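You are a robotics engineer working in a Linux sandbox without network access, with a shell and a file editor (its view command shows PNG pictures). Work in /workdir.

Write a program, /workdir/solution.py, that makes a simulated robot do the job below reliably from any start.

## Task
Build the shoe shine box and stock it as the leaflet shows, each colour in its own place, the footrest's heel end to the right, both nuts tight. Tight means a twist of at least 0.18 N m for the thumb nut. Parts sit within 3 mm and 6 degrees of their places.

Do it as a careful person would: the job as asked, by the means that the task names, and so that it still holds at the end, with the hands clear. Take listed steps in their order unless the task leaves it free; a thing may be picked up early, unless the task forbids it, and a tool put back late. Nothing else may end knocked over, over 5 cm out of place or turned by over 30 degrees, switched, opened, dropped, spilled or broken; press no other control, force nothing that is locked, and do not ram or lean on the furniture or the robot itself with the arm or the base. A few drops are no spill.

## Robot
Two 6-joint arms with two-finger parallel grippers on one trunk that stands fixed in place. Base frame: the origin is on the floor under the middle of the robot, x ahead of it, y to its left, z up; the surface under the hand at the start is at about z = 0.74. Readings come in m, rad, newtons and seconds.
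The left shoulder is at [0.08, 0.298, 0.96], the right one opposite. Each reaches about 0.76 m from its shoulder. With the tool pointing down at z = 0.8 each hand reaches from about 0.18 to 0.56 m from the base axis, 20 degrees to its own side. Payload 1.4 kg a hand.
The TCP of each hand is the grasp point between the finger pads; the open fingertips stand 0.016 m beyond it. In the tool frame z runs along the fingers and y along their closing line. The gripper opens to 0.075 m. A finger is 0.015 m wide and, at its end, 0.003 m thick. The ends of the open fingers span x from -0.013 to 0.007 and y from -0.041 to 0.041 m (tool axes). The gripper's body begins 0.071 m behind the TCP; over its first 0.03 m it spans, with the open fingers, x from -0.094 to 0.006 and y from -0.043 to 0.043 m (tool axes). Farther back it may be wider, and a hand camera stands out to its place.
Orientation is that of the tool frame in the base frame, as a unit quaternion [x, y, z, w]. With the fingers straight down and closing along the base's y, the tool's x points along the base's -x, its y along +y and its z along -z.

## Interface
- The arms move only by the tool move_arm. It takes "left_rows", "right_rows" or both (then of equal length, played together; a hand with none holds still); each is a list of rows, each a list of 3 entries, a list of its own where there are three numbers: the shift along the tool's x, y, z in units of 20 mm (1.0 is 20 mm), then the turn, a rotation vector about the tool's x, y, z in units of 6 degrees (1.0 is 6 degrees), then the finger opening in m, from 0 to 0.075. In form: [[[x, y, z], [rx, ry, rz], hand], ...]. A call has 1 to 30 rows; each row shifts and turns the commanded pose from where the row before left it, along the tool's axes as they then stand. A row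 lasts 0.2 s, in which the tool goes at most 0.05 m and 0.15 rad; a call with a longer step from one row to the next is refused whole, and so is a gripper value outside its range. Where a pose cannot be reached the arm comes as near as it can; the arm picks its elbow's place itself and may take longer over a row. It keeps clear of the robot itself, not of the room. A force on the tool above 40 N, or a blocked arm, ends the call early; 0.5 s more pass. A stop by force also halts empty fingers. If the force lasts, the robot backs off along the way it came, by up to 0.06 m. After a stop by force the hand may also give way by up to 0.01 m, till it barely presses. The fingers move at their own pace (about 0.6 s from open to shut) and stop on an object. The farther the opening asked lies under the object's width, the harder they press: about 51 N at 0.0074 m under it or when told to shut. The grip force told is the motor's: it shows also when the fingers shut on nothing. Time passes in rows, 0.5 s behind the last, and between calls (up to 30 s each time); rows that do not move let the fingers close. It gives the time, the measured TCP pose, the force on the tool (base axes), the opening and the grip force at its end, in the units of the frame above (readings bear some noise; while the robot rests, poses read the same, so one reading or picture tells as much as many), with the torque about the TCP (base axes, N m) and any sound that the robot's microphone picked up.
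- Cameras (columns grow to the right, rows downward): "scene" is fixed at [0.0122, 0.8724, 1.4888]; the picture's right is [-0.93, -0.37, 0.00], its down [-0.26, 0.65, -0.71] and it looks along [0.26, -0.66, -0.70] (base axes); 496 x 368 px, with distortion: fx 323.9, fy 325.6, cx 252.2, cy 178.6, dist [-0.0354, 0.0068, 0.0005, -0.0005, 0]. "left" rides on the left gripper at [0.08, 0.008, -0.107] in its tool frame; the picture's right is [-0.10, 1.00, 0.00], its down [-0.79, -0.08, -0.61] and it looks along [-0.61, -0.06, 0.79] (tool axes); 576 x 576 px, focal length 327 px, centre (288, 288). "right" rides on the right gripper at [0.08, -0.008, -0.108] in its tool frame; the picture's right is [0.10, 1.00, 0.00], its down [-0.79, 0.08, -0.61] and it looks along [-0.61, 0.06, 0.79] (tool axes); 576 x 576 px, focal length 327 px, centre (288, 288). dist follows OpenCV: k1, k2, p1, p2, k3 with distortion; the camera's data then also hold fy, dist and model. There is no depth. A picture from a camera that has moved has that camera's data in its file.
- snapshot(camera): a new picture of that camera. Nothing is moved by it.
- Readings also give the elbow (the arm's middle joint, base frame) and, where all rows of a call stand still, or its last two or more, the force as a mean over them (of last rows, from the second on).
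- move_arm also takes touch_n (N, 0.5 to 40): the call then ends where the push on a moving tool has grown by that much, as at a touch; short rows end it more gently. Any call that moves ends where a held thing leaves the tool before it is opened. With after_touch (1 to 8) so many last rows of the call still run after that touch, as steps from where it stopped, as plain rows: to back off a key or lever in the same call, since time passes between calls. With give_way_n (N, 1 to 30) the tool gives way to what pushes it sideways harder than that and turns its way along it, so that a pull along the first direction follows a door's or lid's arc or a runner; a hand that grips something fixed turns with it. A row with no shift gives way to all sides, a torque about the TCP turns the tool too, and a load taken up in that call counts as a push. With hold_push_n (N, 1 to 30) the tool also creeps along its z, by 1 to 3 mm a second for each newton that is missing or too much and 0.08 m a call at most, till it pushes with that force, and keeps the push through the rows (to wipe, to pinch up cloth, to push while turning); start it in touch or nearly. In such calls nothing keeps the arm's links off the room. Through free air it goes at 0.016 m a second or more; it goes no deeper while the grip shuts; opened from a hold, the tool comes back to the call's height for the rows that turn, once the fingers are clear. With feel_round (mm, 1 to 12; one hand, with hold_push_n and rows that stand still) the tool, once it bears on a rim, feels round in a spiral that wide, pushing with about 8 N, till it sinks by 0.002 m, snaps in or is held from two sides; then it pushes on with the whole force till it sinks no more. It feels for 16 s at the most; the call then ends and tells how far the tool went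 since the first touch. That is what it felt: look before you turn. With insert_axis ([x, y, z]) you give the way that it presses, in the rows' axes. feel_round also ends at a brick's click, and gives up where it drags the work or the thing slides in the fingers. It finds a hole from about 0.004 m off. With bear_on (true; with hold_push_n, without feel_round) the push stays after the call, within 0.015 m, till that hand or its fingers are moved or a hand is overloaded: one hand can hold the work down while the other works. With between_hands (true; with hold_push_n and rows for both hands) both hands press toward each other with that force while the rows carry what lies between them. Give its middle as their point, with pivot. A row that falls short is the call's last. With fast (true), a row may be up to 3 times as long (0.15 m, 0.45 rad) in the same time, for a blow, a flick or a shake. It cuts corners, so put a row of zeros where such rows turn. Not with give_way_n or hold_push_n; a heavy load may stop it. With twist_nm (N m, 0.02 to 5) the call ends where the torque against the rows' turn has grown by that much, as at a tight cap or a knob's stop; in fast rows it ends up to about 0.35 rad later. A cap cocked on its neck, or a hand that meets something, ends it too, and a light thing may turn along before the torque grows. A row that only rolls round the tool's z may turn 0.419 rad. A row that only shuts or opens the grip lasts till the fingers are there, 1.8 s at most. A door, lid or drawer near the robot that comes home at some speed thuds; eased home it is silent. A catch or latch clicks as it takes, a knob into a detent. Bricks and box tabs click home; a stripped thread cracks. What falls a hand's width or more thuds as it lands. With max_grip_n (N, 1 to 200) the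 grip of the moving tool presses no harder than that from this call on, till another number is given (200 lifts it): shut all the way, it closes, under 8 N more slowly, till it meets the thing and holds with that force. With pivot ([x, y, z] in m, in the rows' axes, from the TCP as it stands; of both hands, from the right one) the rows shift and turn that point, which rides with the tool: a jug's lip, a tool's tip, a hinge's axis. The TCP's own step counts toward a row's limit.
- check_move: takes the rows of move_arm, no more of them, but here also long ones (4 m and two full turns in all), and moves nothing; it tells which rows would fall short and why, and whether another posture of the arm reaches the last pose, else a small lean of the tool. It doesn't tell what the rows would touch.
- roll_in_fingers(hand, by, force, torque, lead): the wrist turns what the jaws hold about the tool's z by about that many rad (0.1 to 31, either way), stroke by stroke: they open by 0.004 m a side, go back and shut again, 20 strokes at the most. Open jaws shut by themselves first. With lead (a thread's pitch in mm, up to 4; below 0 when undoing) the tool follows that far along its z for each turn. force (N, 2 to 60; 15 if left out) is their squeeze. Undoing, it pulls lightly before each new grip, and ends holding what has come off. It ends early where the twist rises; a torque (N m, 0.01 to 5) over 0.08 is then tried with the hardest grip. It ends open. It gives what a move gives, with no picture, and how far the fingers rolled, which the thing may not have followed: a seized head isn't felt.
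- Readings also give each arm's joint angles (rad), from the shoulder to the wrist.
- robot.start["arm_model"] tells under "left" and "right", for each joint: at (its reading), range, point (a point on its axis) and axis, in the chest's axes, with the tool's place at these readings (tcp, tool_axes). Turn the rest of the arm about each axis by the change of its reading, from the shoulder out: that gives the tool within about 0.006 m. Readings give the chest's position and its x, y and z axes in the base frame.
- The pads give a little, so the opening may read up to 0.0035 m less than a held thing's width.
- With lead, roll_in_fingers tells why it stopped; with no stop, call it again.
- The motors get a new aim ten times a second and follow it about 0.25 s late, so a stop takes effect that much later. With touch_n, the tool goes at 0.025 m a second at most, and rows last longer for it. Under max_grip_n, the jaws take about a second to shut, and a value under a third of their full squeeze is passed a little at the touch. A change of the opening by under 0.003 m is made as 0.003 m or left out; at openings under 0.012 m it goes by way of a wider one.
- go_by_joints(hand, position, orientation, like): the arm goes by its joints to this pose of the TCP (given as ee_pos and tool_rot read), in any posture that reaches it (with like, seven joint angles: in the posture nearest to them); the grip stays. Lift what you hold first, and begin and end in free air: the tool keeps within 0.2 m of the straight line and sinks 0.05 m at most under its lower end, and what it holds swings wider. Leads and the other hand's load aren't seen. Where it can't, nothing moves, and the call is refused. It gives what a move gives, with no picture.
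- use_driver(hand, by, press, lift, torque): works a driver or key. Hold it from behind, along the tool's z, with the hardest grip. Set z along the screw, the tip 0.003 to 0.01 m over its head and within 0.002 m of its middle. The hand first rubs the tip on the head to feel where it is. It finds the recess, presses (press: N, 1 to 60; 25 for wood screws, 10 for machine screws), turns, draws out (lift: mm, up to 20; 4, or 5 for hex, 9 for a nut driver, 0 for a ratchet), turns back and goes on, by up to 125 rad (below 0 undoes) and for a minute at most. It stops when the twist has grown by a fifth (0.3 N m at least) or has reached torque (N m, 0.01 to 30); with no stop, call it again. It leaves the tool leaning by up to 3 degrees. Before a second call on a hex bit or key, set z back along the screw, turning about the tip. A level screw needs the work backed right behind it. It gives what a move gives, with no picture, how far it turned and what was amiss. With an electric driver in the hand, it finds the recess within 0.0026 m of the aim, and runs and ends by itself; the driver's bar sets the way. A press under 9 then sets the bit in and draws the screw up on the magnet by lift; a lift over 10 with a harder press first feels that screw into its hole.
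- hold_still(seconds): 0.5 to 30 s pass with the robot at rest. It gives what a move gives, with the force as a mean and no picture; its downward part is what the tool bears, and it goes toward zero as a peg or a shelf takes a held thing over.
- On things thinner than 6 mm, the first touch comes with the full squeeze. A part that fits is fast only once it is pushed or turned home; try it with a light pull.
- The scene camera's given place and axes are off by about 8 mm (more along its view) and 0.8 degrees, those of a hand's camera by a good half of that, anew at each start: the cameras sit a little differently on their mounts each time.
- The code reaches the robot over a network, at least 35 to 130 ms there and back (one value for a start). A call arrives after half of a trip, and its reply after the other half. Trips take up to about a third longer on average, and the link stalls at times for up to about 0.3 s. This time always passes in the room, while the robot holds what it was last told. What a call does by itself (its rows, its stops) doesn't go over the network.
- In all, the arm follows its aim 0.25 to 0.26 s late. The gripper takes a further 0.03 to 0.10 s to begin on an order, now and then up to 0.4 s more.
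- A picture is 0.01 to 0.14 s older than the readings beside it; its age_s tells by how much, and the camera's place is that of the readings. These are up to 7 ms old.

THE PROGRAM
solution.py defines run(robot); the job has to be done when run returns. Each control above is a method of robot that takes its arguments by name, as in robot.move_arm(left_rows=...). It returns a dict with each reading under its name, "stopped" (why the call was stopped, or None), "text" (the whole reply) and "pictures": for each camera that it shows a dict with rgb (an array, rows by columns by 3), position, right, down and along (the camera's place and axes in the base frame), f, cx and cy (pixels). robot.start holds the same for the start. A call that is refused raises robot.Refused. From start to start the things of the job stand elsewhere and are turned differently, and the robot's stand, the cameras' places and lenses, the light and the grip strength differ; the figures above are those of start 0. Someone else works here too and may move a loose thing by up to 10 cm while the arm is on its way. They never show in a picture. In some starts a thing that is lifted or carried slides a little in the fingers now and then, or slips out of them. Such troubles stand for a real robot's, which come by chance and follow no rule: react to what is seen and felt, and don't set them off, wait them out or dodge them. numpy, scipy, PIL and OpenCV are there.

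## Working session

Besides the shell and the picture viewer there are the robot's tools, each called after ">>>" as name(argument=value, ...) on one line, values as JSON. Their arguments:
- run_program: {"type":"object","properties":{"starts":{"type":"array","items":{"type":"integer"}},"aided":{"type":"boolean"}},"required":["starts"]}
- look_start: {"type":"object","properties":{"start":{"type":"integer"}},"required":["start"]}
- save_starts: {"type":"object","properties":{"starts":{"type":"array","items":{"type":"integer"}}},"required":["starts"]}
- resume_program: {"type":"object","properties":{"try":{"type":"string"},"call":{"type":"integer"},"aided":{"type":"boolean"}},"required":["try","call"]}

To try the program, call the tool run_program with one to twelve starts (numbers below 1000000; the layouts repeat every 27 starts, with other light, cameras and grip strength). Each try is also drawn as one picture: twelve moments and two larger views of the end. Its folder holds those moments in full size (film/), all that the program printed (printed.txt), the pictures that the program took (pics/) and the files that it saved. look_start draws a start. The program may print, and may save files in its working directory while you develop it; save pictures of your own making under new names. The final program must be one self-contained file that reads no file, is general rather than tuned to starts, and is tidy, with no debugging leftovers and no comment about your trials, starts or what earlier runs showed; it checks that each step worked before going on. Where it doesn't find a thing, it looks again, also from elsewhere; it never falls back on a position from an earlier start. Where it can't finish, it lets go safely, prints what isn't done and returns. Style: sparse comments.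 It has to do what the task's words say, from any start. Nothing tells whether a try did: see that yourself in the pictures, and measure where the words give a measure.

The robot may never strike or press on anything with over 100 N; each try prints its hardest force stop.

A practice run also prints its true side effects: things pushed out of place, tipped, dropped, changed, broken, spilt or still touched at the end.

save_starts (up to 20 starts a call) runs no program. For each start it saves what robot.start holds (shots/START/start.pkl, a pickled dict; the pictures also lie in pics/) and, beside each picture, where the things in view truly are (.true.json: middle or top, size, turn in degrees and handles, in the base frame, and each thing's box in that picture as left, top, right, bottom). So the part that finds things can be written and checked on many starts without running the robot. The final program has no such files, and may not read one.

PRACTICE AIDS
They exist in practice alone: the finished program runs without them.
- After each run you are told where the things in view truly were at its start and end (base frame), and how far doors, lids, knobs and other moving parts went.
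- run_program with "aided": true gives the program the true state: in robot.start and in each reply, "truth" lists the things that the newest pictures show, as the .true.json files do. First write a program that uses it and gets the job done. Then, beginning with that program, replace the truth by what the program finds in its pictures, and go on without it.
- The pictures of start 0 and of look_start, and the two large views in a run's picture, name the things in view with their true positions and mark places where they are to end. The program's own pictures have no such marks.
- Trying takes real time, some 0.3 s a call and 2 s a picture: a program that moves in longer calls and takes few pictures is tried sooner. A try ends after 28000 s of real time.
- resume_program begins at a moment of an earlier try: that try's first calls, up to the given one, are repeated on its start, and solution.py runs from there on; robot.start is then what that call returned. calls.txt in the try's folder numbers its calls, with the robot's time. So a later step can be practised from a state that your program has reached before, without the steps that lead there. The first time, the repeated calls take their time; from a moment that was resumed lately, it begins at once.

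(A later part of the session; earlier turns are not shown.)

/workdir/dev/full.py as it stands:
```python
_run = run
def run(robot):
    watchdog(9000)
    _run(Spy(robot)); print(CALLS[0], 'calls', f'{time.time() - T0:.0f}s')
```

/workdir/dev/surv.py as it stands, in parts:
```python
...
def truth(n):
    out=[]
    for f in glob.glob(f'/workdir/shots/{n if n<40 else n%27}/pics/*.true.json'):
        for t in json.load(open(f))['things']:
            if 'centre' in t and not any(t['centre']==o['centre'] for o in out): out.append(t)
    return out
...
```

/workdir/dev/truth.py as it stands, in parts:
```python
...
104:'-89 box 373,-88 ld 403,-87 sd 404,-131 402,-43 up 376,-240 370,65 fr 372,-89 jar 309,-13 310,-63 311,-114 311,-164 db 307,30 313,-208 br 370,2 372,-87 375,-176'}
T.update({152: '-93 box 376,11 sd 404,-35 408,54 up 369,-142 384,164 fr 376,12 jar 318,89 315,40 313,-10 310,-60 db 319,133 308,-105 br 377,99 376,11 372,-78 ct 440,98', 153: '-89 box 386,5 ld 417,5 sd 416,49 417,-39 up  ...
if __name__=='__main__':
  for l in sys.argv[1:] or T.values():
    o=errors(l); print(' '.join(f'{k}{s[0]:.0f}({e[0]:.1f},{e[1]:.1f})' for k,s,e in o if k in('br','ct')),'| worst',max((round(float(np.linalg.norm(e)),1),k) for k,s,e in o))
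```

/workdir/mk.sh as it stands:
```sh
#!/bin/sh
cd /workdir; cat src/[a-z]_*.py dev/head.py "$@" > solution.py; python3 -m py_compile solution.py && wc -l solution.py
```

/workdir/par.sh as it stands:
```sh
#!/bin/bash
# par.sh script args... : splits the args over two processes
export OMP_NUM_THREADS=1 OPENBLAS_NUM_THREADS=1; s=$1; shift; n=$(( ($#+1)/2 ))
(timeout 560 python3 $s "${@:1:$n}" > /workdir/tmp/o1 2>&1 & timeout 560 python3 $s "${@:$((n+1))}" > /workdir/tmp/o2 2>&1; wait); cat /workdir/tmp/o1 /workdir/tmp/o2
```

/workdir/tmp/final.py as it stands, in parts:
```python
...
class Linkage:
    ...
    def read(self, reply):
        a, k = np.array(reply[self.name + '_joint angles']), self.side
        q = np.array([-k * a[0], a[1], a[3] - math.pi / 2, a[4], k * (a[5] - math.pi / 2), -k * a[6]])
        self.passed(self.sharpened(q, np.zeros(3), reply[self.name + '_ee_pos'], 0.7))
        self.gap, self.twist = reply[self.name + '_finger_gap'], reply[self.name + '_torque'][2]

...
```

View /workdir/tmp/a.png

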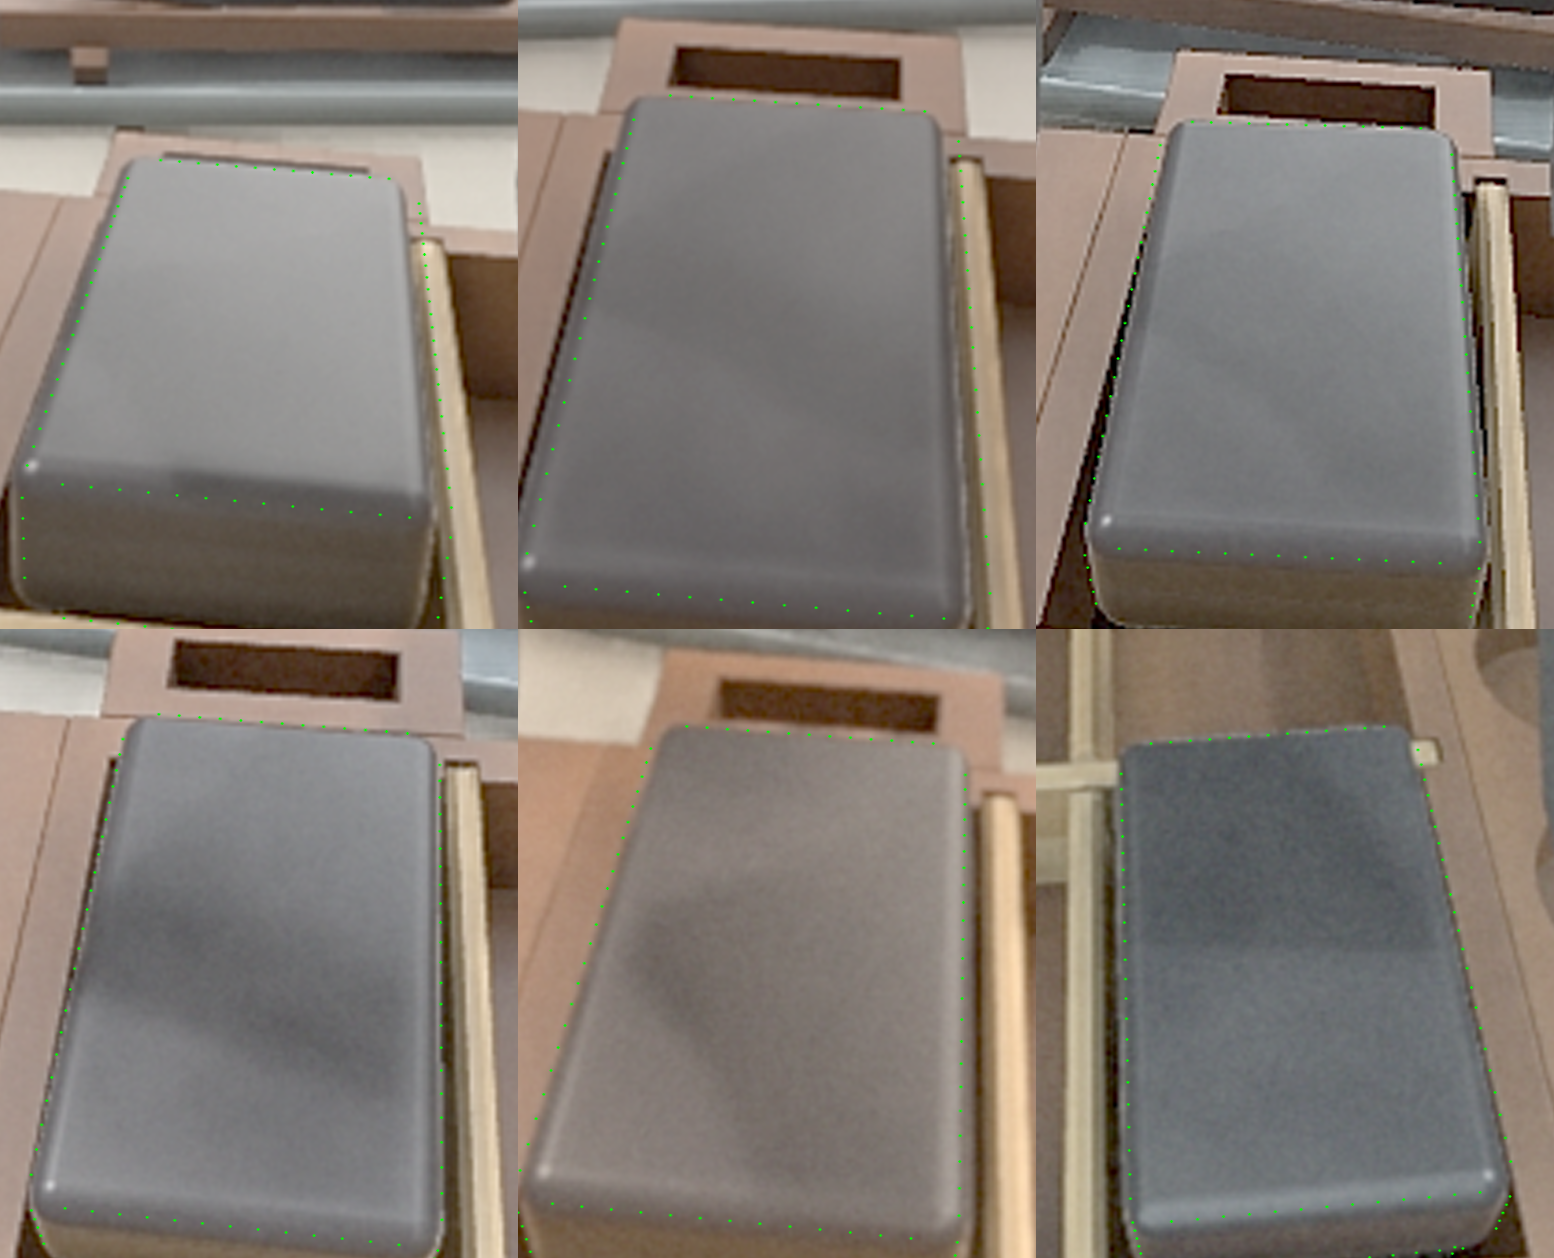

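```bash
cd /workdir && ./mk.sh dev/full.py && time ./par.sh dev/mock.py 039_start170 039_start175 039_start180 039_start154 039_start155 039_start158
```

```text
2911 solution.py
039_start170
stroke left 19 0.0
stroke right 19 0.0
565 calls 906 s 12 cpu
039_start175
stroke left 19 0.0
stroke right 19 0.0
595 calls 950 s 16 cpu
039_start180
stroke left 19 0.0
stroke right 19 0.0
541 calls 865 s 14 cpu
039_start154
stroke left 19 0.0
stroke right 19 0.0
553 calls 864 s 11 cpu
039_start155
stroke left 19 0.0
stroke right 19 0.0
525 calls 857 s 12 cpu
039_start158
stroke left 19 0.0
stroke right 19 0.0
578 calls 901 s 16 cpu
real	0m43.025s
user	1m21.469s
sys	0m0.783s
```

>>> run_program(starts=[159,160,161,162,163,164,165,166,167,168,169,171])

```text
start 159: the program ran to its end; ended at 1819 s after 854 calls; force stops 0; side effects: none; picture: runs/040_start159/film.png
truly, at the start (base frame, m): shine box middle [0.502, 0.121, 0.76], turned -85.0 degrees; long divider middle [0.363, 0.545, 0.761], turned -167.0 degrees; short divider middle [0.299, 0.484, 0.761], turned -77.0 degrees; upright middle [0.413, 0.459, 0.814], turned -77.0 degrees; short divider middle [0.446, 0.518, 0.761], turned -77.0 degrees; upright middle [0.496, 0.478, 0.814], turned -77.0 degrees; footrest middle [0.462, 0.402, 0.765], turned 14.0 degrees; cream jar middle [0.434, -0.271, 0.767], turned -121.0 degrees; cream jar middle [0.411, -0.133, 0.767], turned -96.0 degrees; cream jar middle [0.445, -0.341, 0.767], turned -71.0 degrees; cream jar middle [0.41, -0.2, 0.767], turned -100.0 degrees; dauber middle [0.37, -0.297, 0.785], turned 99.0 degrees; dauber middle [0.354, -0.198, 0.785], turned 99.0 degrees; shine brush middle [0.516, -0.223, 0.768], turned 9.0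 degrees; shine brush middle [0.53, -0.31, 0.768], turned 9.0 degrees; shine brush middle [0.581, -0.129, 0.768], turned 49.0 degrees
truly, at the end (base frame, m): shine box middle [0.384, 0.085, 0.76], turned -86.0 degrees; long divider middle [0.414, 0.087, 0.765], turned 94.0 degrees; short divider middle [0.417, 0.043, 0.765], turned -86.0 degrees; upright middle [0.393, -0.067, 0.819], turned -87.0 degrees; short divider middle [0.41, 0.131, 0.765], turned -86.0 degrees; upright middle [0.374, 0.238, 0.819], turned -87.0 degrees; footrest middle [0.384, 0.086, 0.875], turned -86.0 degrees; cream jar middle [0.317, 0.156, 0.785], turned 171.0 degrees; cream jar middle [0.32, 0.107, 0.785], turned -163.0 degrees; cream jar middle [0.322, 0.056, 0.785], turned -138.0 degrees; cream jar middle [0.327, 0.007, 0.785], turned -167.0 degrees; dauber middle [0.313, 0.2, 0.791], turned -12.0 degrees; dauber middle [0.329, -0.037, 0.791], turned -28.0 degrees; shine brush middle [0.379, 0.173, 0.773], turned 93.0 degrees; shine brush middle [0.384, 0.086, 0.773], turned 94.0 degrees; shine brush middle [0.389, -0.004, 0.773], turned 94.0 degrees
The box is built and stocked, and both nuts are tight.
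854 calls 4679s

start 160: the program ran to its end; ended at 1750 s after 819 calls; force stops 0; side effects: none; picture: runs/040_start160/film.png
truly, at the start (base frame, m): shine box middle [0.48, -0.15, 0.76], turned 20.0 degrees; long divider middle [0.592, 0.269, 0.761], turned 162.0 degrees; short divider middle [0.507, 0.249, 0.761], turned -108.0 degrees; upright middle [0.592, 0.169, 0.814], turned -108.0 degrees; short divider middle [0.65, 0.203, 0.761], turned -108.0 degrees; upright middle [0.673, 0.144, 0.814], turned -108.0 degrees; footrest middle [0.556, 0.129, 0.767], turned -17.0 degrees; cream jar middle [0.317, -0.498, 0.767], turned -145.0 degrees; cream jar middle [0.353, -0.362, 0.767], turned -120.0 degrees; cream jar middle [0.298, -0.565, 0.767], turned -95.0 degrees; cream jar middle [0.257, -0.443, 0.767], turned -170.0 degrees; dauber middle [0.248, -0.495, 0.785], turned 75.0 degrees; dauber middle [0.291, -0.378, 0.783], turned 85.0 degrees; shine brush middle [0.412, -0.487, 0.768], turned -15.0 degrees; shine brush middle [0.389, -0.572, 0.768], turned -15.0 degrees; shine brush middle [0.456, -0.406, 0.768], turned 151.0 degrees
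truly, at the end (base frame, m): shine box middle [0.418, -0.112, 0.76], turned -89.0 degrees; long divider middle [0.448, -0.112, 0.765], turned 91.0 degrees; short divider middle [0.449, -0.157, 0.765], turned -89.0 degrees; upright middle [0.42, -0.265, 0.819], turned -90.0 degrees; short divider middle [0.447, -0.068, 0.765], turned -89.0 degrees; upright middle [0.416, 0.041, 0.819], turned -90.0 degrees; footrest middle [0.419, -0.113, 0.875], turned -89.0 degrees; cream jar middle [0.354, -0.037, 0.785], turned -68.0 degrees; cream jar middle [0.355, -0.088, 0.785], turned -13.0 degrees; cream jar middle [0.355, -0.137, 0.785], turned -168.0 degrees; cream jar middle [0.356, -0.188, 0.785], turned 57.0 degrees; dauber middle [0.354, 0.006, 0.791], turned -149.0 degrees; dauber middle [0.358, -0.232, 0.791], turned 72.0 degrees; shine brush middle [0.416, -0.024, 0.773], turned 91.0 degrees; shine brush middle [0.417, -0.112, 0.773], turned 90.0 degrees; shine brush middle [0.419, -0.201, 0.773], turned 91.0 degrees
The box is built and stocked, and both nuts are tight.
819 calls 4712s

start 161: the program ran to its end; ended at 1916 s after 927 calls; force stops 0; side effects: none; picture: runs/040_start161/film.png
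truly, at the start (base frame, m): shine box middle [0.47, -0.138, 0.76], turned 80.0 degrees; long divider middle [0.536, 0.306, 0.761], turned 175.0 degrees; short divider middle [0.458, 0.267, 0.761], turned -95.0 degrees; upright middle [0.559, 0.209, 0.814], turned -95.0 degrees; short divider middle [0.608, 0.255, 0.761], turned -95.0 degrees; upright middle [0.643, 0.202, 0.814], turned -95.0 degrees; footrest middle [0.523, 0.132, 0.767], turned -5.0 degrees; cream jar middle [0.384, -0.492, 0.767], turned -136.0 degrees; cream jar middle [0.398, -0.353, 0.767], turned -111.0 degrees; cream jar middle [0.376, -0.562, 0.767], turned -86.0 degrees; cream jar middle [0.391, -0.423, 0.767], turned -61.0 degrees; dauber middle [0.315, -0.5, 0.785], turned 84.0 degrees; dauber middle [0.326, -0.401, 0.785], turned 84.0 degrees; shine brush middle [0.476, -0.467, 0.768], turned -6.0 degrees; shine brush middle [0.467, -0.554, 0.768], turned -6.0 degrees; shine brush middle [0.485, -0.379, 0.768], turned -6.0 degrees
truly, at the end (base frame, m): shine box middle [0.384, -0.098, 0.76], turned -90.0 degrees; long divider middle [0.413, -0.098, 0.765], turned 90.0 degrees; short divider middle [0.413, -0.143, 0.765], turned -91.0 degrees; upright middle [0.382, -0.251, 0.819], turned -92.0 degrees; short divider middle [0.414, -0.054, 0.765], turned -90.0 degrees; upright middle [0.385, 0.055, 0.819], turned -92.0 degrees; footrest middle [0.384, -0.098, 0.875], turned -90.0 degrees; cream jar middle [0.322, -0.023, 0.785], turned -162.0 degrees; cream jar middle [0.322, -0.072, 0.785], turned -167.0 degrees; cream jar middle [0.32, -0.122, 0.785], turned -172.0 degrees; cream jar middle [0.32, -0.173, 0.785], turned -116.0 degrees; dauber middle [0.322, 0.022, 0.791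], turned 29.0 degrees; dauber middle [0.32, -0.217, 0.791], turned 179.0 degrees; shine brush middle [0.382, -0.009, 0.773], turned 88.0 degrees; shine brush middle [0.383, -0.098, 0.773], turned 89.0 degrees; shine brush middle [0.382, -0.187, 0.773], turned 89.0 degrees
The box is built and stocked, and both nuts are tight.
927 calls 4866s

start 162: the program ran to its end; ended at 2057 s after 983 calls; force stops 0; side effects: none; picture: runs/040_start162/film.png
truly, at the start (base frame, m): shine box middle [0.364, 0.207, 0.76], turned -73.0 degrees; long divider middle [0.256, 0.623, 0.761], turned -164.0 degrees; short divider middle [0.196, 0.559, 0.761], turned -74.0 degrees; upright middle [0.31, 0.54, 0.814], turned -74.0 degrees; short divider middle [0.34, 0.6, 0.761], turned -74.0 degrees; upright middle [0.392, 0.563, 0.814], turned -74.0 degrees; footrest middle [0.303, 0.455, 0.767], turned 16.0 degrees; cream jar middle [0.354, -0.172, 0.767], turned -118.0 degrees; cream jar middle [0.296, -0.029, 0.767], turned 8.0 degrees; cream jar middle [0.368, -0.241, 0.767], turned -68.0 degrees; cream jar middle [0.316, -0.082, 0.767], turned -162.0 degrees; dauber middle [0.291, -0.201, 0.785], turned 102.0 degrees; dauber middle [0.271, -0.103, 0.785], turned 102.0 degrees; shine brush middle [0.473, -0.117, 0.768], turned 40.0 degrees; shine brush middle [0.452, -0.206, 0.768], turned 12.0 degrees; shine brush middle [0.4, -0.023, 0.768], turned 2.0 degrees
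truly, at the end (base frame, m): shine box middle [0.349, 0.189, 0.76], turned -95.0 degrees; long divider middle [0.379, 0.187, 0.765], turned 85.0 degrees; short divider middle [0.375, 0.142, 0.765], turned -95.0 degrees; upright middle [0.337, 0.037, 0.819], turned -96.0 degrees; short divider middle [0.383, 0.231, 0.765], turned -95.0 degrees; upright middle [0.362, 0.342, 0.819], turned -96.0 degrees; footrest middle [0.35, 0.189, 0.875], turned -95.0 degrees; cream jar middle [0.292, 0.27, 0.785], turned 147.0 degrees; cream jar middle [0.288, 0.22, 0.785], turned -86.0 degrees; cream jar middle [0.286, 0.168, 0.785], turned 3.0 degrees; cream jar middle [0.281, 0.12, 0.785], turned 120.0 degrees; dauber middle [0.296, 0.314, 0.791], turned 113.0 degrees; dauber middle [0.276, 0.077, 0.791], turned 173.0 degrees; shine brush middle [0.357, 0.277, 0.773], turned -95.0 degrees; shine brush middle [0.349, 0.189, 0.773], turned 86.0 degrees; shine brush middle [0.342, 0.101, 0.773], turned -95.0 degrees
The box is built and stocked, and both nuts are tight.
983 calls 5031s

start 163: the program ran to its end; ended at 1621 s after 781 calls; force stops 0; side effects: none; picture: runs/040_start163/film.png
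truly, at the start (base frame, m): shine box middle [0.479, 0.06, 0.76], turned -105.0 degrees; long divider middle [0.484, 0.488, 0.761], turned 176.0 degrees; short divider middle [0.406, 0.449, 0.761], turned -94.0 degrees; upright middle [0.507, 0.391, 0.814], turned -94.0 degrees; short divider middle [0.556, 0.438, 0.761], turned -94.0 degrees; upright middle [0.575, 0.41, 0.812], turned -94.0 degrees; footrest middle [0.472, 0.314, 0.767], turned -4.0 degrees; cream jar middle [0.344, -0.312, 0.767], turned -134.0 degrees; cream jar middle [0.273, -0.168, 0.767], turned 38.0 degrees; cream jar middle [0.339, -0.382, 0.767], turned -84.0 degrees; cream jar middle [0.349, -0.243, 0.767], turned -59.0 degrees; dauber middle [0.276, -0.322, 0.785], turned 86.0 degrees; dauber middle [0.348, -0.148, 0.783], turned -17.0 degrees; shine brush middle [0.435, -0.284, 0.768], turned -4.0 degrees; shine brush middle [0.429, -0.372, 0.768], turned -4.0 degrees; shine brush middle [0.441, -0.196, 0.768], turned -4.0 degrees
truly, at the end (base frame, m): shine box middle [0.378, 0.045, 0.76], turned -89.0 degrees; long divider middle [0.408, 0.045, 0.765], turned 90.0 degrees; short divider middle [0.408, 0.0, 0.765], turned -89.0 degrees; short divider middle [0.408, 0.089, 0.765], turned 91.0 degrees; upright middle [0.377, 0.198, 0.819], turned -90.0 degrees; footrest middle [0.378, 0.046, 0.875], turned -89.0 degrees; cream jar middle [0.316, 0.12, 0.785], turned 171.0 degrees; cream jar middle [0.316, 0.069, 0.785], turned -69.0 degrees; cream jar middle [0.317, 0.02, 0.785], turned -140.0 degrees; dauber middle [0.315, 0.164, 0.791], turned -149.0 degrees; shine brush middle [0.376, 0.134, 0.773], turned 90.0 degrees; shine brush middle [0.377, 0.044, 0.773], turned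 90.0 degrees; shine brush middle [0.378, -0.045, 0.773], turned 91.0 degrees; lace box middle [0.438, 0.134, 0.781], turned 91.0 degrees; wipes box middle [0.439, -0.045, 0.781], turned 91.0 degrees; cleaner flask middle [0.438, 0.044, 0.79], turned 90.0 degrees
The box is built and stocked, and both nuts are tight.
781 calls 4341s

start 164: the program ran to its end; ended at 1611 s after 768 calls; force stops 0; side effects: none; picture: runs/040_start164/film.png
truly, at the start (base frame, m): shine box middle [0.516, 0.12, 0.76], turned 170.0 degrees; long divider middle [0.536, 0.518, 0.761], turned -177.0 degrees; short divider middle [0.464, 0.469, 0.761], turned -87.0 degrees; upright middle [0.572, 0.425, 0.814], turned -87.0 degrees; short divider middle [0.614, 0.477, 0.761], turned -87.0 degrees; upright middle [0.657, 0.43, 0.814], turned -87.0 degrees; footrest middle [0.547, 0.343, 0.767], turned 3.0 degrees; cream jar middle [0.44, -0.305, 0.767], turned -133.0 degrees; cream jar middle [0.447, -0.165, 0.767], turned -108.0 degrees; cream jar middle [0.436, -0.375, 0.767], turned -83.0 degrees; cream jar middle [0.443, -0.235, 0.767], turned -58.0 degrees; dauber middle [0.372, -0.316, 0.785], turned 87.0 degrees; dauber middle [0.384, -0.119, 0.779], turned -102.0 degrees; shine brush middle [0.53, -0.275, 0.768], turned -3.0 degrees; shine brush middle [0.526, -0.362, 0.768], turned -3.0 degrees; shine brush middle [0.541, -0.16, 0.768], turned -3.0 degrees
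truly, at the end (base frame, m): shine box middle [0.443, 0.07, 0.76], turned -96.0 degrees; long divider middle [0.473, 0.067, 0.765], turned 84.0 degrees; short divider middle [0.469, 0.022, 0.765], turned -96.0 degrees; upright middle [0.427, -0.082, 0.819], turned -97.0 degrees; short divider middle [0.478, 0.11, 0.765], turned -96.0 degrees; upright middle [0.46, 0.222, 0.819], turned -97.0 degrees; footrest middle [0.444, 0.07, 0.875], turned -96.0 degrees; cream jar middle [0.39, 0.151, 0.785], turned -110.0 degrees; cream jar middle [0.384, 0.102, 0.785], turned -55.0 degrees; cream jar middle [0.379, 0.053, 0.785], turned -149.0 degrees; cream jar middle [0.373, 0.002, 0.785], turned -5.0 degrees; dauber middle [0.394, 0.195, 0.791], turned 80.0 degrees; dauber middle [0.367, -0.041, 0.791], turned -139.0 degrees; shine brush middle [0.453, 0.156, 0.773], turned 84.0 degrees; shine brush middle [0.442, 0.07, 0.773], turned 84.0 degrees; shine brush middle [0.433, -0.019, 0.773], turned 84.0 degrees
The box is built and stocked, and both nuts are tight.
768 calls 4217s

start 165: the program ran to its end; ended at 1877 s after 863 calls; force stops 0; side effects: none; picture: runs/040_start165/film.png
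truly, at the start (base frame, m): shine box middle [0.508, -0.094, 0.76], turned -95.0 degrees; long divider middle [0.517, 0.359, 0.761], turned 178.0 degrees; short divider middle [0.44, 0.317, 0.761], turned -92.0 degrees; upright middle [0.555, 0.285, 0.812], turned 97.0 degrees; short divider middle [0.59, 0.311, 0.761], turned -92.0 degrees; upright middle [0.628, 0.259, 0.814], turned -92.0 degrees; footrest middle [0.51, 0.184, 0.767], turned -2.0 degrees; cream jar middle [0.337, -0.436, 0.767], turned -139.0 degrees; cream jar middle [0.358, -0.298, 0.767], turned -114.0 degrees; cream jar middle [0.326, -0.506, 0.767], turned -89.0 degrees; cream jar middle [0.267, -0.383, 0.767], turned 122.0 degrees; dauber middle [0.268, -0.441, 0.785], turned 81.0 degrees; dauber middle [0.275, -0.294, 0.783], turned -97.0 degrees; shine brush middle [0.43, -0.415, 0.768], turned -9.0 degrees; shine brush middle [0.417, -0.502, 0.768], turned -9.0 degrees; shine brush middle [0.443, -0.328, 0.768], turned -9.0 degrees
truly, at the end (base frame, m): shine box middle [0.379, -0.036, 0.76], turned -90.0 degrees; short divider middle [0.409, -0.081, 0.765], turned -91.0 degrees; upright middle [0.381, 0.117, 0.82], turned -91.0 degrees; short divider middle [0.409, 0.008, 0.765], turned -91.0 degrees; upright middle [0.378, -0.189, 0.82], turned -92.0 degrees; footrest middle [0.38, -0.035, 0.875], turned -90.0 degrees; cream jar middle [0.317, 0.04, 0.785], turned -44.0 degrees; cream jar middle [0.316, -0.011, 0.785], turned -19.0 degrees; cream jar middle [0.316, -0.06, 0.785], turned -144.0 degrees; cream jar middle [0.316, -0.111, 0.785], turned 152.0 degrees; dauber middle [0.318, 0.083, 0.791], turned 26.0 degrees; dauber middle [0.315, -0.155, 0.791], turned -62.0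 degrees; shine brush middle [0.379, 0.053, 0.773], turned 89.0 degrees; shine brush middle [0.38, -0.036, 0.773], turned 90.0 degrees; lace box middle [0.441, 0.052, 0.781], turned -90.0 degrees; wipes box middle [0.438, -0.126, 0.781], turned 90.0 degrees
The box is built and stocked, and both nuts are tight.
863 calls 4685s

start 166: the program ran to its end; ended at 1724 s after 832 calls; force stops 0; side effects: none; picture: runs/040_start166/film.png
truly, at the start (base frame, m): shine box middle [0.567, 0.048, 0.76], turned -86.0 degrees; long divider middle [0.512, 0.472, 0.761], turned 179.0 degrees; short divider middle [0.436, 0.428, 0.761], turned -91.0 degrees; upright middle [0.54, 0.377, 0.814], turned -91.0 degrees; short divider middle [0.586, 0.426, 0.761], turned -91.0 degrees; upright middle [0.625, 0.375, 0.814], turned -91.0 degrees; footrest middle [0.509, 0.297, 0.767], turned -1.0 degrees; cream jar middle [0.428, -0.324, 0.767], turned -131.0 degrees; cream jar middle [0.443, -0.186, 0.767], turned -8.0 degrees; cream jar middle [0.426, -0.394, 0.767], turned -81.0 degrees; cream jar middle [0.429, -0.254, 0.767], turned -56.0 degrees; dauber middle [0.36, -0.338, 0.785], turned 89.0 degrees; dauber middle [0.375, -0.173, 0.783], turned 108.0 degrees; shine brush middle [0.517, -0.291, 0.768], turned -1.0 degrees; shine brush middle [0.516, -0.379, 0.768], turned -1.0 degrees; shine brush middle [0.574, -0.215, 0.768], turned 1.0 degrees
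truly, at the end (base frame, m): shine box middle [0.392, 0.039, 0.76], turned -92.0 degrees; short divider middle [0.42, -0.007, 0.765], turned -92.0 degrees; upright middle [0.387, -0.114, 0.819], turned -93.0 degrees; short divider middle [0.423, 0.082, 0.765], turned -92.0 degrees; upright middle [0.396, 0.192, 0.819], turned -93.0 degrees; footrest middle [0.392, 0.04, 0.875], turned -92.0 degrees; cream jar middle [0.331, 0.116, 0.785], turned 168.0 degrees; cream jar middle [0.33, 0.067, 0.785], turned -69.0 degrees; cream jar middle [0.328, 0.015, 0.785], turned -142.0 degrees; cream jar middle [0.327, -0.034, 0.785], turned -117.0 degrees; dauber middle [0.333, 0.16, 0.791], turned 118.0 degrees; dauber middle [0.326, -0.078, 0.791], turned 137.0 degrees; shine brush middle [0.392, 0.128, 0.773], turned 88.0 degrees; shine brush middle [0.39, 0.039, 0.773], turned 89.0 degrees; shine brush middle [0.388, -0.05, 0.773], turned 88.0 degrees; lace box middle [0.454, 0.126, 0.781], turned 88.0 degrees
The box is built and stocked, and both nuts are tight.
832 calls 4550s

start 167: the program ran to its end; ended at 1679 s after 766 calls; force stops 0; side effects: none; picture: runs/040_start167/film.png
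truly, at the start (base frame, m): shine box middle [0.482, -0.023, 0.76], turned -81.0 degrees; long divider middle [0.379, 0.417, 0.761], turned -169.0 degrees; short divider middle [0.314, 0.359, 0.761], turned -79.0 degrees; upright middle [0.426, 0.329, 0.814], turned -79.0 degrees; short divider middle [0.461, 0.387, 0.761], turned -79.0 degrees; upright middle [0.51, 0.345, 0.814], turned -79.0 degrees; footrest middle [0.412, 0.245, 0.767], turned 11.0 degrees; cream jar middle [0.421, -0.396, 0.767], turned -123.0 degrees; cream jar middle [0.404, -0.257, 0.767], turned -98.0 degrees; cream jar middle [0.43, -0.465, 0.767], turned -73.0 degrees; cream jar middle [0.413, -0.327, 0.767], turned -48.0 degrees; dauber middle [0.357, -0.419, 0.785], turned 97.0 degrees; dauber middle [0.348, -0.259, 0.783], turned -133.0 degrees; shine brush middle [0.594, -0.334, 0.768], turned -106.0 degrees; shine brush middle [0.516, -0.437, 0.768], turned 7.0 degrees; shine brush middle [0.494, -0.263, 0.768], turned 7.0 degrees
truly, at the end (base frame, m): shine box middle [0.386, 0.002, 0.76], turned -89.0 degrees; short divider middle [0.417, -0.042, 0.765], turned -89.0 degrees; upright middle [0.389, -0.151, 0.82], turned -90.0 degrees; short divider middle [0.415, 0.047, 0.765], turned -89.0 degrees; upright middle [0.382, 0.155, 0.82], turned -90.0 degrees; footrest middle [0.386, 0.002, 0.875], turned -88.0 degrees; cream jar middle [0.322, 0.076, 0.785], turned -161.0 degrees; cream jar middle [0.323, 0.026, 0.785], turned -165.0 degrees; cream jar middle [0.324, -0.024, 0.785], turned -22.0 degrees; cream jar middle [0.325, -0.074, 0.785], turned 4.0 degrees; dauber middle [0.321, 0.119, 0.791], turned 29.0 degrees; dauber middle [0.325, -0.119, 0.791], turned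 160.0 degrees; shine brush middle [0.383, 0.091, 0.773], turned -88.0 degrees; shine brush middle [0.386, 0.001, 0.773], turned 91.0 degrees; shine brush middle [0.387, -0.087, 0.773], turned 91.0 degrees; lace box middle [0.443, 0.093, 0.781], turned 91.0 degrees
The box is built and stocked, and both nuts are tight.
766 calls 4307s

start 168: the program ran to its end; ended at 763 s after 330 calls; force stops 0; side effects: none; picture: runs/040_start168/film.png
truly, at the start (base frame, m): shine box middle [0.465, -0.005, 0.76], turned -78.0 degrees; long divider middle [0.334, 0.414, 0.761], turned -167.0 degrees; short divider middle [0.271, 0.354, 0.761], turned -77.0 degrees; upright middle [0.385, 0.329, 0.814], turned -77.0 degrees; short divider middle [0.417, 0.388, 0.761], turned -77.0 degrees; upright middle [0.467, 0.348, 0.814], turned -77.0 degrees; footrest middle [0.374, 0.244, 0.767], turned 13.0 degrees; cream jar middle [0.445, -0.379, 0.767], turned -117.0 degrees; cream jar middle [0.339, -0.262, 0.767], turned -3.0 degrees; cream jar middle [0.461, -0.447, 0.767], turned -67.0 degrees; cream jar middle [0.416, -0.29, 0.767], turned -152.0 degrees; dauber middle [0.384, -0.409, 0.785], turned 103.0 degrees; dauber middle [0.377, -0.354, 0.783], turned -108.0 degrees; shine brush middle [0.511, -0.321, 0.768], turned 123.0 degrees; shine brush middle [0.544, -0.41, 0.768], turned 13.0 degrees; shine brush middle [0.504, -0.239, 0.768], turned 13.0 degrees
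truly, at the end (base frame, m): shine box middle [0.385, -0.002, 0.76], turned -89.0 degrees; long divider middle [0.415, -0.001, 0.765], turned 91.0 degrees; short divider middle [0.267, 0.081, 0.742], turned 0.0 degrees; upright middle [0.385, 0.329, 0.814], turned -77.0 degrees; short divider middle [0.417, 0.388, 0.761], turned -77.0 degrees; upright middle [0.467, 0.348, 0.814], turned -77.0 degrees; footrest middle [0.374, 0.244, 0.767], turned 13.0 degrees; cream jar middle [0.445, -0.379, 0.767], turned -117.0 degrees; cream jar middle [0.339, -0.262, 0.767], turned -3.0 degrees; cream jar middle [0.461, -0.447, 0.767], turned -67.0 degrees; cream jar middle [0.416, -0.29, 0.767], turned -152.0 degrees; dauber middle [0.384, -0.409, 0.785], turned 103.0 degrees; dauber middle [0.377, -0.354, 0.783], turned -108.0 degrees; shine brush middle [0.511, -0.321, 0.768], turned 123.0 degrees; shine brush middle [0.544, -0.41, 0.768], turned 13.0 degrees; shine brush middle [0.504, -0.239, 0.768], turned 13.0 degrees
Stopped: fitting the short divider failed again and again.
Not done: short divider, short divider, black brush, brown brush, natural brush, blue carton, flask, green carton, black jar, brown jar, oxblood jar, neutral jar, black dauber, natural dauber, upright, upright, footrest, nut, nut.
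330 calls 1447s

start 169: the program ran to its end; ended at 1656 s after 810 calls; force stops 0; side effects: none; picture: runs/040_start169/film.png
truly, at the start (base frame, m): shine box middle [0.506, -0.014, 0.76], turned -90.0 degrees; long divider middle [0.517, 0.439, 0.761], turned 176.0 degrees; short divider middle [0.439, 0.399, 0.761], turned -94.0 degrees; upright middle [0.541, 0.342, 0.814], turned -94.0 degrees; short divider middle [0.589, 0.389, 0.761], turned -94.0 degrees; upright middle [0.625, 0.337, 0.814], turned -94.0 degrees; footrest middle [0.486, 0.251, 0.767], turned 0.0 degrees; cream jar middle [0.302, -0.357, 0.767], turned 4.0 degrees; cream jar middle [0.34, -0.221, 0.767], turned -115.0 degrees; cream jar middle [0.303, -0.428, 0.767], turned -90.0 degrees; cream jar middle [0.327, -0.29, 0.767], turned -65.0 degrees; dauber middle [0.247, -0.362, 0.785], turned 80.0 degrees; dauber middle [0.271, -0.23, 0.783], turned 122.0 degrees; shine brush middle [0.409, -0.34, 0.768], turned -10.0 degrees; shine brush middle [0.394, -0.427, 0.768], turned -10.0 degrees; shine brush middle [0.424, -0.253, 0.768], turned -10.0 degrees
truly, at the end (base frame, m): shine box middle [0.397, -0.01, 0.76], turned -86.0 degrees; long divider middle [0.426, -0.008, 0.765], turned 94.0 degrees; short divider middle [0.43, -0.052, 0.765], turned -86.0 degrees; upright middle [0.407, -0.163, 0.819], turned 93.0 degrees; short divider middle [0.423, 0.036, 0.765], turned -86.0 degrees; upright middle [0.386, 0.143, 0.819], turned -87.0 degrees; footrest middle [0.396, -0.009, 0.875], turned -86.0 degrees; cream jar middle [0.329, 0.061, 0.785], turned -16.0 degrees; cream jar middle [0.333, 0.011, 0.785], turned -164.0 degrees; cream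 jar middle [0.336, -0.039, 0.785], turned -139.0 degrees; cream jar middle [0.34, -0.088, 0.785], turned -114.0 degrees; dauber middle [0.326, 0.105, 0.791], turned 150.0 degrees; dauber middle [0.342, -0.133, 0.791], turned -137.0 degrees; shine brush middle [0.388, 0.078, 0.773], turned 95.0 degrees; shine brush middle [0.397, -0.01, 0.773], turned 94.0 degrees; shine brush middle [0.403, -0.098, 0.773], turned 94.0 degrees
The box is built and stocked, and both nuts are tight.
810 calls 4318s

start 171: the program ran to its end; ended at 1763 s after 851 calls; force stops 0; side effects: none; picture: runs/040_start171/film.png
truly, at the start (base frame, m): shine box middle [0.469, 0.035, 0.76], turned -168.0 degrees; long divider middle [0.377, 0.453, 0.761], turned -163.0 degrees; short divider middle [0.318, 0.389, 0.761], turned -73.0 degrees; upright middle [0.433, 0.371, 0.814], turned -73.0 degrees; short divider middle [0.462, 0.431, 0.761], turned -73.0 degrees; upright middle [0.514, 0.395, 0.814], turned -73.0 degrees; footrest middle [0.427, 0.285, 0.767], turned 17.0 degrees; cream jar middle [0.501, -0.344, 0.767], turned -117.0 degrees; cream jar middle [0.468, -0.207, 0.767], turned -92.0 degrees; cream jar middle [0.517, -0.412, 0.767], turned -67.0 degrees; cream jar middle [0.484, -0.276, 0.767], turned -42.0 degrees; dauber middle [0.439, -0.374, 0.785], turned 103.0 degrees; dauber middle [0.391, -0.209, 0.783], turned 16.0 degrees; shine brush middle [0.579, -0.289, 0.768], turned 13.0 degrees; shine brush middle [0.6, -0.374, 0.768], turned 13.0 degrees; shine brush middle [0.559, -0.203, 0.768], turned 13.0 degrees
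truly, at the end (base frame, m): shine box middle [0.405, 0.017, 0.76], turned -87.0 degrees; long divider middle [0.434, 0.018, 0.765], turned 92.0 degrees; short divider middle [0.436, -0.026, 0.765], turned -88.0 degrees; upright middle [0.411, -0.136, 0.819], turned -89.0 degrees; short divider middle [0.433, 0.063, 0.765], turned -87.0 degrees; upright middle [0.398, 0.17, 0.819], turned -87.0 degrees; footrest middle [0.404, 0.015, 0.875], turned -88.0 degrees; cream jar middle [0.339, 0.089, 0.785], turned -159.0 degrees; cream jar middle [0.34, 0.039, 0.785], turned -164.0 degrees; cream jar middle [0.344, -0.01, 0.785], turned -139.0 degrees; cream jar middle [0.345, -0.06, 0.785], turned -114.0 degrees; dauber middle [0.337, 0.134, 0.791], turned -149.0 degrees; dauber middle [0.347, -0.106, 0.791], turned -27.0 degrees; shine brush middle [0.4, 0.106, 0.773], turned 92.0 degrees; shine brush middle [0.405, 0.017, 0.773], turned 92.0 degrees; shine brush middle [0.408, -0.072, 0.773], turned 92.0 degrees
The box is built and stocked, and both nuts are tight.
851 calls 4515s
```

```bash
cd /workdir && rm -rf tmp/src_v11 && cp -r src tmp/src_v11 && python3 dev/final.py tmp/final_v11.py; python3 - <<'EOF'
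s=open('/workdir/dev/truth.py').read()
new={159:"-86 box 384,85 ld 414,87 sd 417,43 410,131 up 393,-67 374,238 fr 384,86 jar 317,156 320,107 322,56 327,7 db 313,200 329,-37 br 379,173 384,86 389,-4",
160:"-89 box 418,-112 ld 448,-112 sd 449,-157 447,-68 up 420,-265 416,41 fr 419,-113 jar 354,-37 355,-88 355,-137 356,-188 db 354,6 358,-232 br 416,-24 417,-112 419,-201",
161:"-90 box 384,-98 ld 413,-98 sd 413,-143 414,-54 up 382,-251 385,55 fr 384,-98 jar 322,-23 322,-72 320,-122 320,-173 db 322,22 320,-217 br 382,-9 383,-98 382,-187",
162:"-95 box 349,189 ld 379,187 sd 375,142 383,231 up 337,37 362,342 fr 350,189 jar 292,270 288,220 286,168 281,120 db 296,314 276,77 br 357,277 349,189 342,101",
163:"-89 box 378,45 ld 408,45 sd 408,0 408,89 up 377,198 fr 378,46 jar 316,120 316,69 317,20 db 315,164 br 376,134 377,44 378,-45 ct 438,134 439,-45 438,44",
164:"-96 box 443,70 ld 473,67 sd 469,22 478,110 up 427,-82 460,222 fr 444,70 jar 390,151 384,102 379,53 373,2 db 394,195 367,-41 br 453,156 442,70 433,-19",
165:"-90 box 379,-36 sd 409,-81 409,8 up 381,117 378,-189 fr 380,-35 jar 317,40 316,-11 316,-60 316,-111 db 318,83 315,-155 br 379,53 380,-36 ct 441,52 438,-126",
166:"-92 box 392,39 sd 420,-7 423,82 up 387,-114 396,192 fr 392,40 jar 331,116 330,67 328,15 327,-34 db 333,160 326,-78 br 392,128 390,39 388,-50 ct 454,126",
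167:"-89 box 386,2 sd 417,-42 415,47 up 389,-151 382,155 fr 386,2 jar 322,76 323,26 324,-24 325,-74 db 321,119 325,-119 br 383,91 386,1 387,-87 ct 443,93",
169:"-86 box 397,-10 ld 426,-8 sd 430,-52 423,36 up 407,-163 386,143 fr 396,-9 jar 329,61 333,11 336,-39 340,-88 db 326,105 342,-133 br 388,78 397,-10 403,-98",
171:"-87 box 405,17 ld 434,18 sd 436,-26 433,63 up 411,-136 398,170 fr 404,15 jar 339,89 340,39 344,-10 345,-60 db 337,134 347,-106 br 400,106 405,17 408,-72"}
if '159:' not in s:
    s=s.replace("if __name__=='__main__':","T.update("+repr(new)+")\nif __name__=='__main__':"); open('/workdir/dev/truth.py','w').write(s)
EOF
python3 dev/truth.py | tail -11; for d in runs/040_*; do echo "== $d $(grep -c -E 'RESULT .*(brush|carton|flask)' $d/log.txt)"; grep -E "TROUBLE|thud|crack|would meet" $d/log.txt | cut -c1-130 | head -8; done
```

```text
2809 lines; longest 155 ; over 150: 4
undefined []
unused defs []
unread attrs []
unused constants []
br-89(1.2,1.0) br0(-0.7,0.4) br89(0.4,-0.3) | worst (1.5, 'jar')
br-89(0.8,-0.7) br0(-0.3,-0.8) br89(-0.3,0.0) | worst (1.5, 'db')
br-89(0.0,-2.3) br0(-0.0,-0.4) br89(-0.1,-0.6) | worst (2.3, 'br')
br-89(1.0,0.7) br0(0.3,0.0) br89(-0.5,0.3) | worst (2.3, 'jar')
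br-89(-0.1,-1.5) br0(0.8,-0.9) br89(0.8,-0.2) ct-89(0.1,-0.0) ct89(1.0,0.3) ct0(1.1,-0.4) | worst (1.9, 'jar')
br-89(2.4,0.3) br0(0.0,-1.2) br89(0.4,-0.4) | worst (2.4, 'br')
br-89(-0.0,-0.8) br0(-0.1,1.0) ct-89(0.4,0.7) ct89(0.3,-0.7) | worst (1.3, 'fr')
br-89(-0.0,-2.3) br0(-0.0,-1.6) br89(-0.1,-0.8) ct-89(0.1,-0.7) | worst (2.3, 'br')
br-89(-0.0,-0.8) br0(1.0,0.3) br89(-0.1,-0.6) ct-89(-0.7,-1.2) | worst (1.4, 'ct')
br-89(0.8,-2.4) br0(0.1,0.5) br89(-0.7,0.5) | worst (2.5, 'br')
br-89(-0.1,-0.7) br0(-0.0,0.6) br89(-0.0,-0.1) | worst (2.1, 'fr')
== runs/040_start159 8
[547] TROUBLE fitting the black dauber the black dauber cannot be put in as it is held
== runs/040_start160 7
== runs/040_start161 8
[50] TROUBLE moving the box the box was missed
[671] TROUBLE fitting the upright the upright was missed
== runs/040_start162 8
[151] TROUBLE fitting the black brush the black brush is not where it was
[367] TROUBLE fitting the flask the flask is not where it was
[424]   said move_arm left hand out of reach, approached as far as the arm can: row 17 (row 17: the arm would meet the other arm; 
[433]   said move_arm left hand out of reach, approached as far as the arm can: row 15 (row 15: the arm would meet the other arm; 
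[474] TROUBLE fitting the black jar the black jar was missed
[509] TROUBLE fitting the black jar the black jar has shifted in the fingers
[547] TROUBLE fitting the black jar the black jar has shifted in the fingers
== runs/040_start163 6
[370] TROUBLE fitting the brown jar the brown jar is not where it was
== runs/040_start164 6
== runs/040_start165 6
== runs/040_start166 6
[50] TROUBLE moving the box the box was missed
== runs/040_start167 6
[177]   said move_arm heard: thud | stopped in row 7 (right hand): the held thing left the tool; the commanded pose is now the mea
[178] TROUBLE fitting the brown brush the right arm was stopped: stopped in row 7 (right hand): the held thing left the tool; the 
== runs/040_start168 0
[104] TROUBLE fitting the short divider the short divider was missed
[116] TROUBLE fitting the short divider the short divider cannot be reached
[126] TROUBLE fitting the short divider the short divider cannot be reached
[136] TROUBLE fitting the short divider the short divider cannot be reached
[146] TROUBLE fitting the short divider the short divider cannot be reached
[156] TROUBLE fitting the short divider the short divider cannot be reached
[166] TROUBLE fitting the short divider the short divider cannot be reached
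[176] TROUBLE fitting the short divider the short divider cannot be reached
== runs/040_start169 7
== runs/040_start171 6
[165] TROUBLE fitting the black brush the right arm was stopped: stopped in row 4 (right hand): the held thing left the tool; the 
[322] TROUBLE fitting the flask the right arm was stopped: stopped in row 7 (right hand): the held thing left the tool; the comman
[600] TROUBLE fitting the footrest the left arm was stopped: stopped in row 4 (left hand): the held thing left the tool; the comma
[620] TROUBLE fitting the footrest the left arm was stopped: stopped in row 6 (left hand): the held thing left the tool; the comma
```

```bash
cd /workdir && grep -v -E "glide|inch|track .*(tray|hand|box)|\] find|RECHECK" runs/040_start168/log.txt | awk -F'[][]' '$2>=70' | cut -c1-170 | head -120
```

```text
[71] wriggled [ 0.3 -1.3 20.4 -4.3  2.1 -2.1] [ 1.5 -2.  -1.4]
[72] down [ 0.5 -1.2  0.2  0.1 -2.6 -2.2] [-2.7  3.2  1.2]
[74] track left long divider q 0.82 n 98 s 1 [ 0.   0.5 -0.9  2.9 -4.1 -0.8]
[74] seen [-0.7 -0.   0.2  5.8 -1.9 -0.5]
[77] track left long divider q 0.88 n 197 s 1 [-0.5  0.3 -0.   9.5 28.2  1.2]
[80] track left long divider q 0.83 n 224 s 9 [  0.2  -0.4  -0.1  -6.4 -26.8   0.2]
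[80] RESULT long divider [-0.7 -0.4 -0.   4.1  1.4  0.9]
[80] saved s80 410s cpu 29s
[80] PLAN short divider 1.9 left [16.   0.  29.9] 5.0 7.0 (5, 0) [260.  80. 740.] False
[83] track left short divider q 0.81 n 129 s 1 [-0.8  0.   0.1  3.1 10.7  2.4]
[84] at grasp short divider [-1.8 -1.3  1.2 -2.4  5.5  6.5]
[85] gripped 4.2 56.8 [-2.   0.5  1.2  5.   7.  -3.3]
[87] track left short divider q 0.85 n 91 s 6 [  1.1   0.2   0.3 -29.1  -8.6   0.5]
[87] in hand [-3.1  0.8  0.7 30.  -7.6  3.7]
[89] track left short divider q 0.69 n 89 s 1 [ 0.   0.  -0.  -3.6 -1.1 -1. ]
[94] track left short divider q 0.57 n 136 s 6 [  4.2  -0.3   0.1  -5.  -11.3  -4.1]
[94] PLAN short divider 2.0 right [-15.   0.  30.] 5.0 0.0 (0, 0) False False
[98] track right short divider q 0.54 n 149 s 7 [ 0.1  0.8  1.  20.5  5.7  0.3]
[99] at grasp short divider [-1.3  0.1  2.8 -1.2 -4.   3.2]
[100] again [-1.4  0.4  1.1  2.5 -1.7  4.8]
[101] gripped 0.0 43.2 [-1.   1.7  2.7  4.5 -2.4  5.1]
[104] TROUBLE fitting the short divider the short divider was missed
[116] grounded [0.1 0.8] ['0.79', '0.77']
[116] saved seek116 545s cpu 38s
[116] PLAN none
[116] PLAN none
[116] TROUBLE fitting the short divider the short divider cannot be reached
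[126] grounded [-0.1  0.6] ['0.77', '0.77']
[126] saved seek126 586s cpu 45s
[126] PLAN none
[126] PLAN none
[126] TROUBLE fitting the short divider the short divider cannot be reached
[136] grounded [-0.1  0.3] ['0.79', '0.79']
[136] saved seek136 627s cpu 52s
[136] PLAN none
[136] PLAN none
[136] TROUBLE fitting the short divider the short divider cannot be reached
[146] grounded [0.2 0.4] ['0.79', '0.79']
[146] saved seek146 668s cpu 59s
[146] PLAN none
[146] PLAN none
[146] TROUBLE fitting the short divider the short divider cannot be reached
[156] grounded [-0.1  0.3] ['0.79', '0.79']
[156] saved seek156 710s cpu 67s
[156] PLAN none
[156] PLAN none
[156] TROUBLE fitting the short divider the short divider cannot be reached
[166] grounded [0.  0.4] ['0.78', '0.78']
[166] saved seek166 751s cpu 74s
[166] PLAN none
[166] PLAN none
[166] TROUBLE fitting the short divider the short divider cannot be reached
[176] grounded [0.1 0.8] ['0.79', '0.78']
[176] saved seek176 794s cpu 82s
[176] PLAN none
[176] PLAN none
[176] TROUBLE fitting the short divider the short divider cannot be reached
[186] grounded [-0.   0.3] ['0.79', '0.78']
[186] saved seek186 832s cpu 89s
[186] PLAN none
[186] PLAN none
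[186] TROUBLE fitting the short divider the short divider cannot be reached
[196] grounded [-0.1  0.2] ['0.82', '0.83']
[196] saved seek196 874s cpu 95s
[196] PLAN none
[196] PLAN none
[196] TROUBLE fitting the short divider the short divider cannot be reached
[207] grounded [-0.1 -0.1] ['0.82', '0.82']
[207] saved seek207 921s cpu 103s
[207] PLAN none
[207] PLAN none
[207] TROUBLE fitting the short divider the short divider cannot be reached
[217] grounded [-0.3  0. ] ['0.85', '0.85']
[217] saved seek217 962s cpu 110s
[217] PLAN none
[217] PLAN none
[217] TROUBLE fitting the short divider the short divider cannot be reached
[227] grounded [-0.   0.3] ['0.79', '0.80']
[227] saved seek227 1000s cpu 117s
[227] PLAN none
[227] PLAN none
[227] TROUBLE fitting the short divider the short divider cannot be reached
[237] grounded [0.  0.6] ['0.79', '0.78']
[237] saved seek237 1043s cpu 125s
[237] PLAN none
[237] PLAN none
[237] TROUBLE fitting the short divider the short divider cannot be reached
[247] grounded [-0.2  0.2] ['0.77', '0.78']
[247] saved seek247 1080s cpu 132s
[247] PLAN none
[247] PLAN none
[247] TROUBLE fitting the short divider the short divider cannot be reached
[257] grounded [-0.1  0.5] ['0.78', '0.78']
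[257] saved seek257 1118s cpu 140s
[257] PLAN none
[257] PLAN none
[257] TROUBLE fitting the short divider the short divider cannot be reached
[267] grounded [0.  0.4] ['0.77', '0.77']
[267] saved seek267 1163s cpu 147s
[267] PLAN none
[267] PLAN none
[267] TROUBLE fitting the short divider the short divider cannot be reached
[277] grounded [-0.   0.4] ['0.79', '0.78']
[277] saved seek277 1212s cpu 154s
[277] PLAN none
[277] PLAN none
[277] TROUBLE fitting the short divider the short divider cannot be reached
[287] grounded [0.1 0.5] ['0.76', '0.76']
[287] saved seek287 1255s cpu 161s
[287] PLAN none
[287] PLAN none
[287] TROUBLE fitting the short divider the short divider cannot be reached
[297] grounded [0.  0.6] ['0.78', '0.78']
[297] saved seek297 1299s cpu 169s
[297] PLAN none
[297] PLAN none
[297] TROUBLE fitting the short divider the short divider cannot be reached
[307] grounded [0.  0.6] ['0.78', '0.77']
[307] saved seek307 1342s cpu 176s
[307] PLAN none
```

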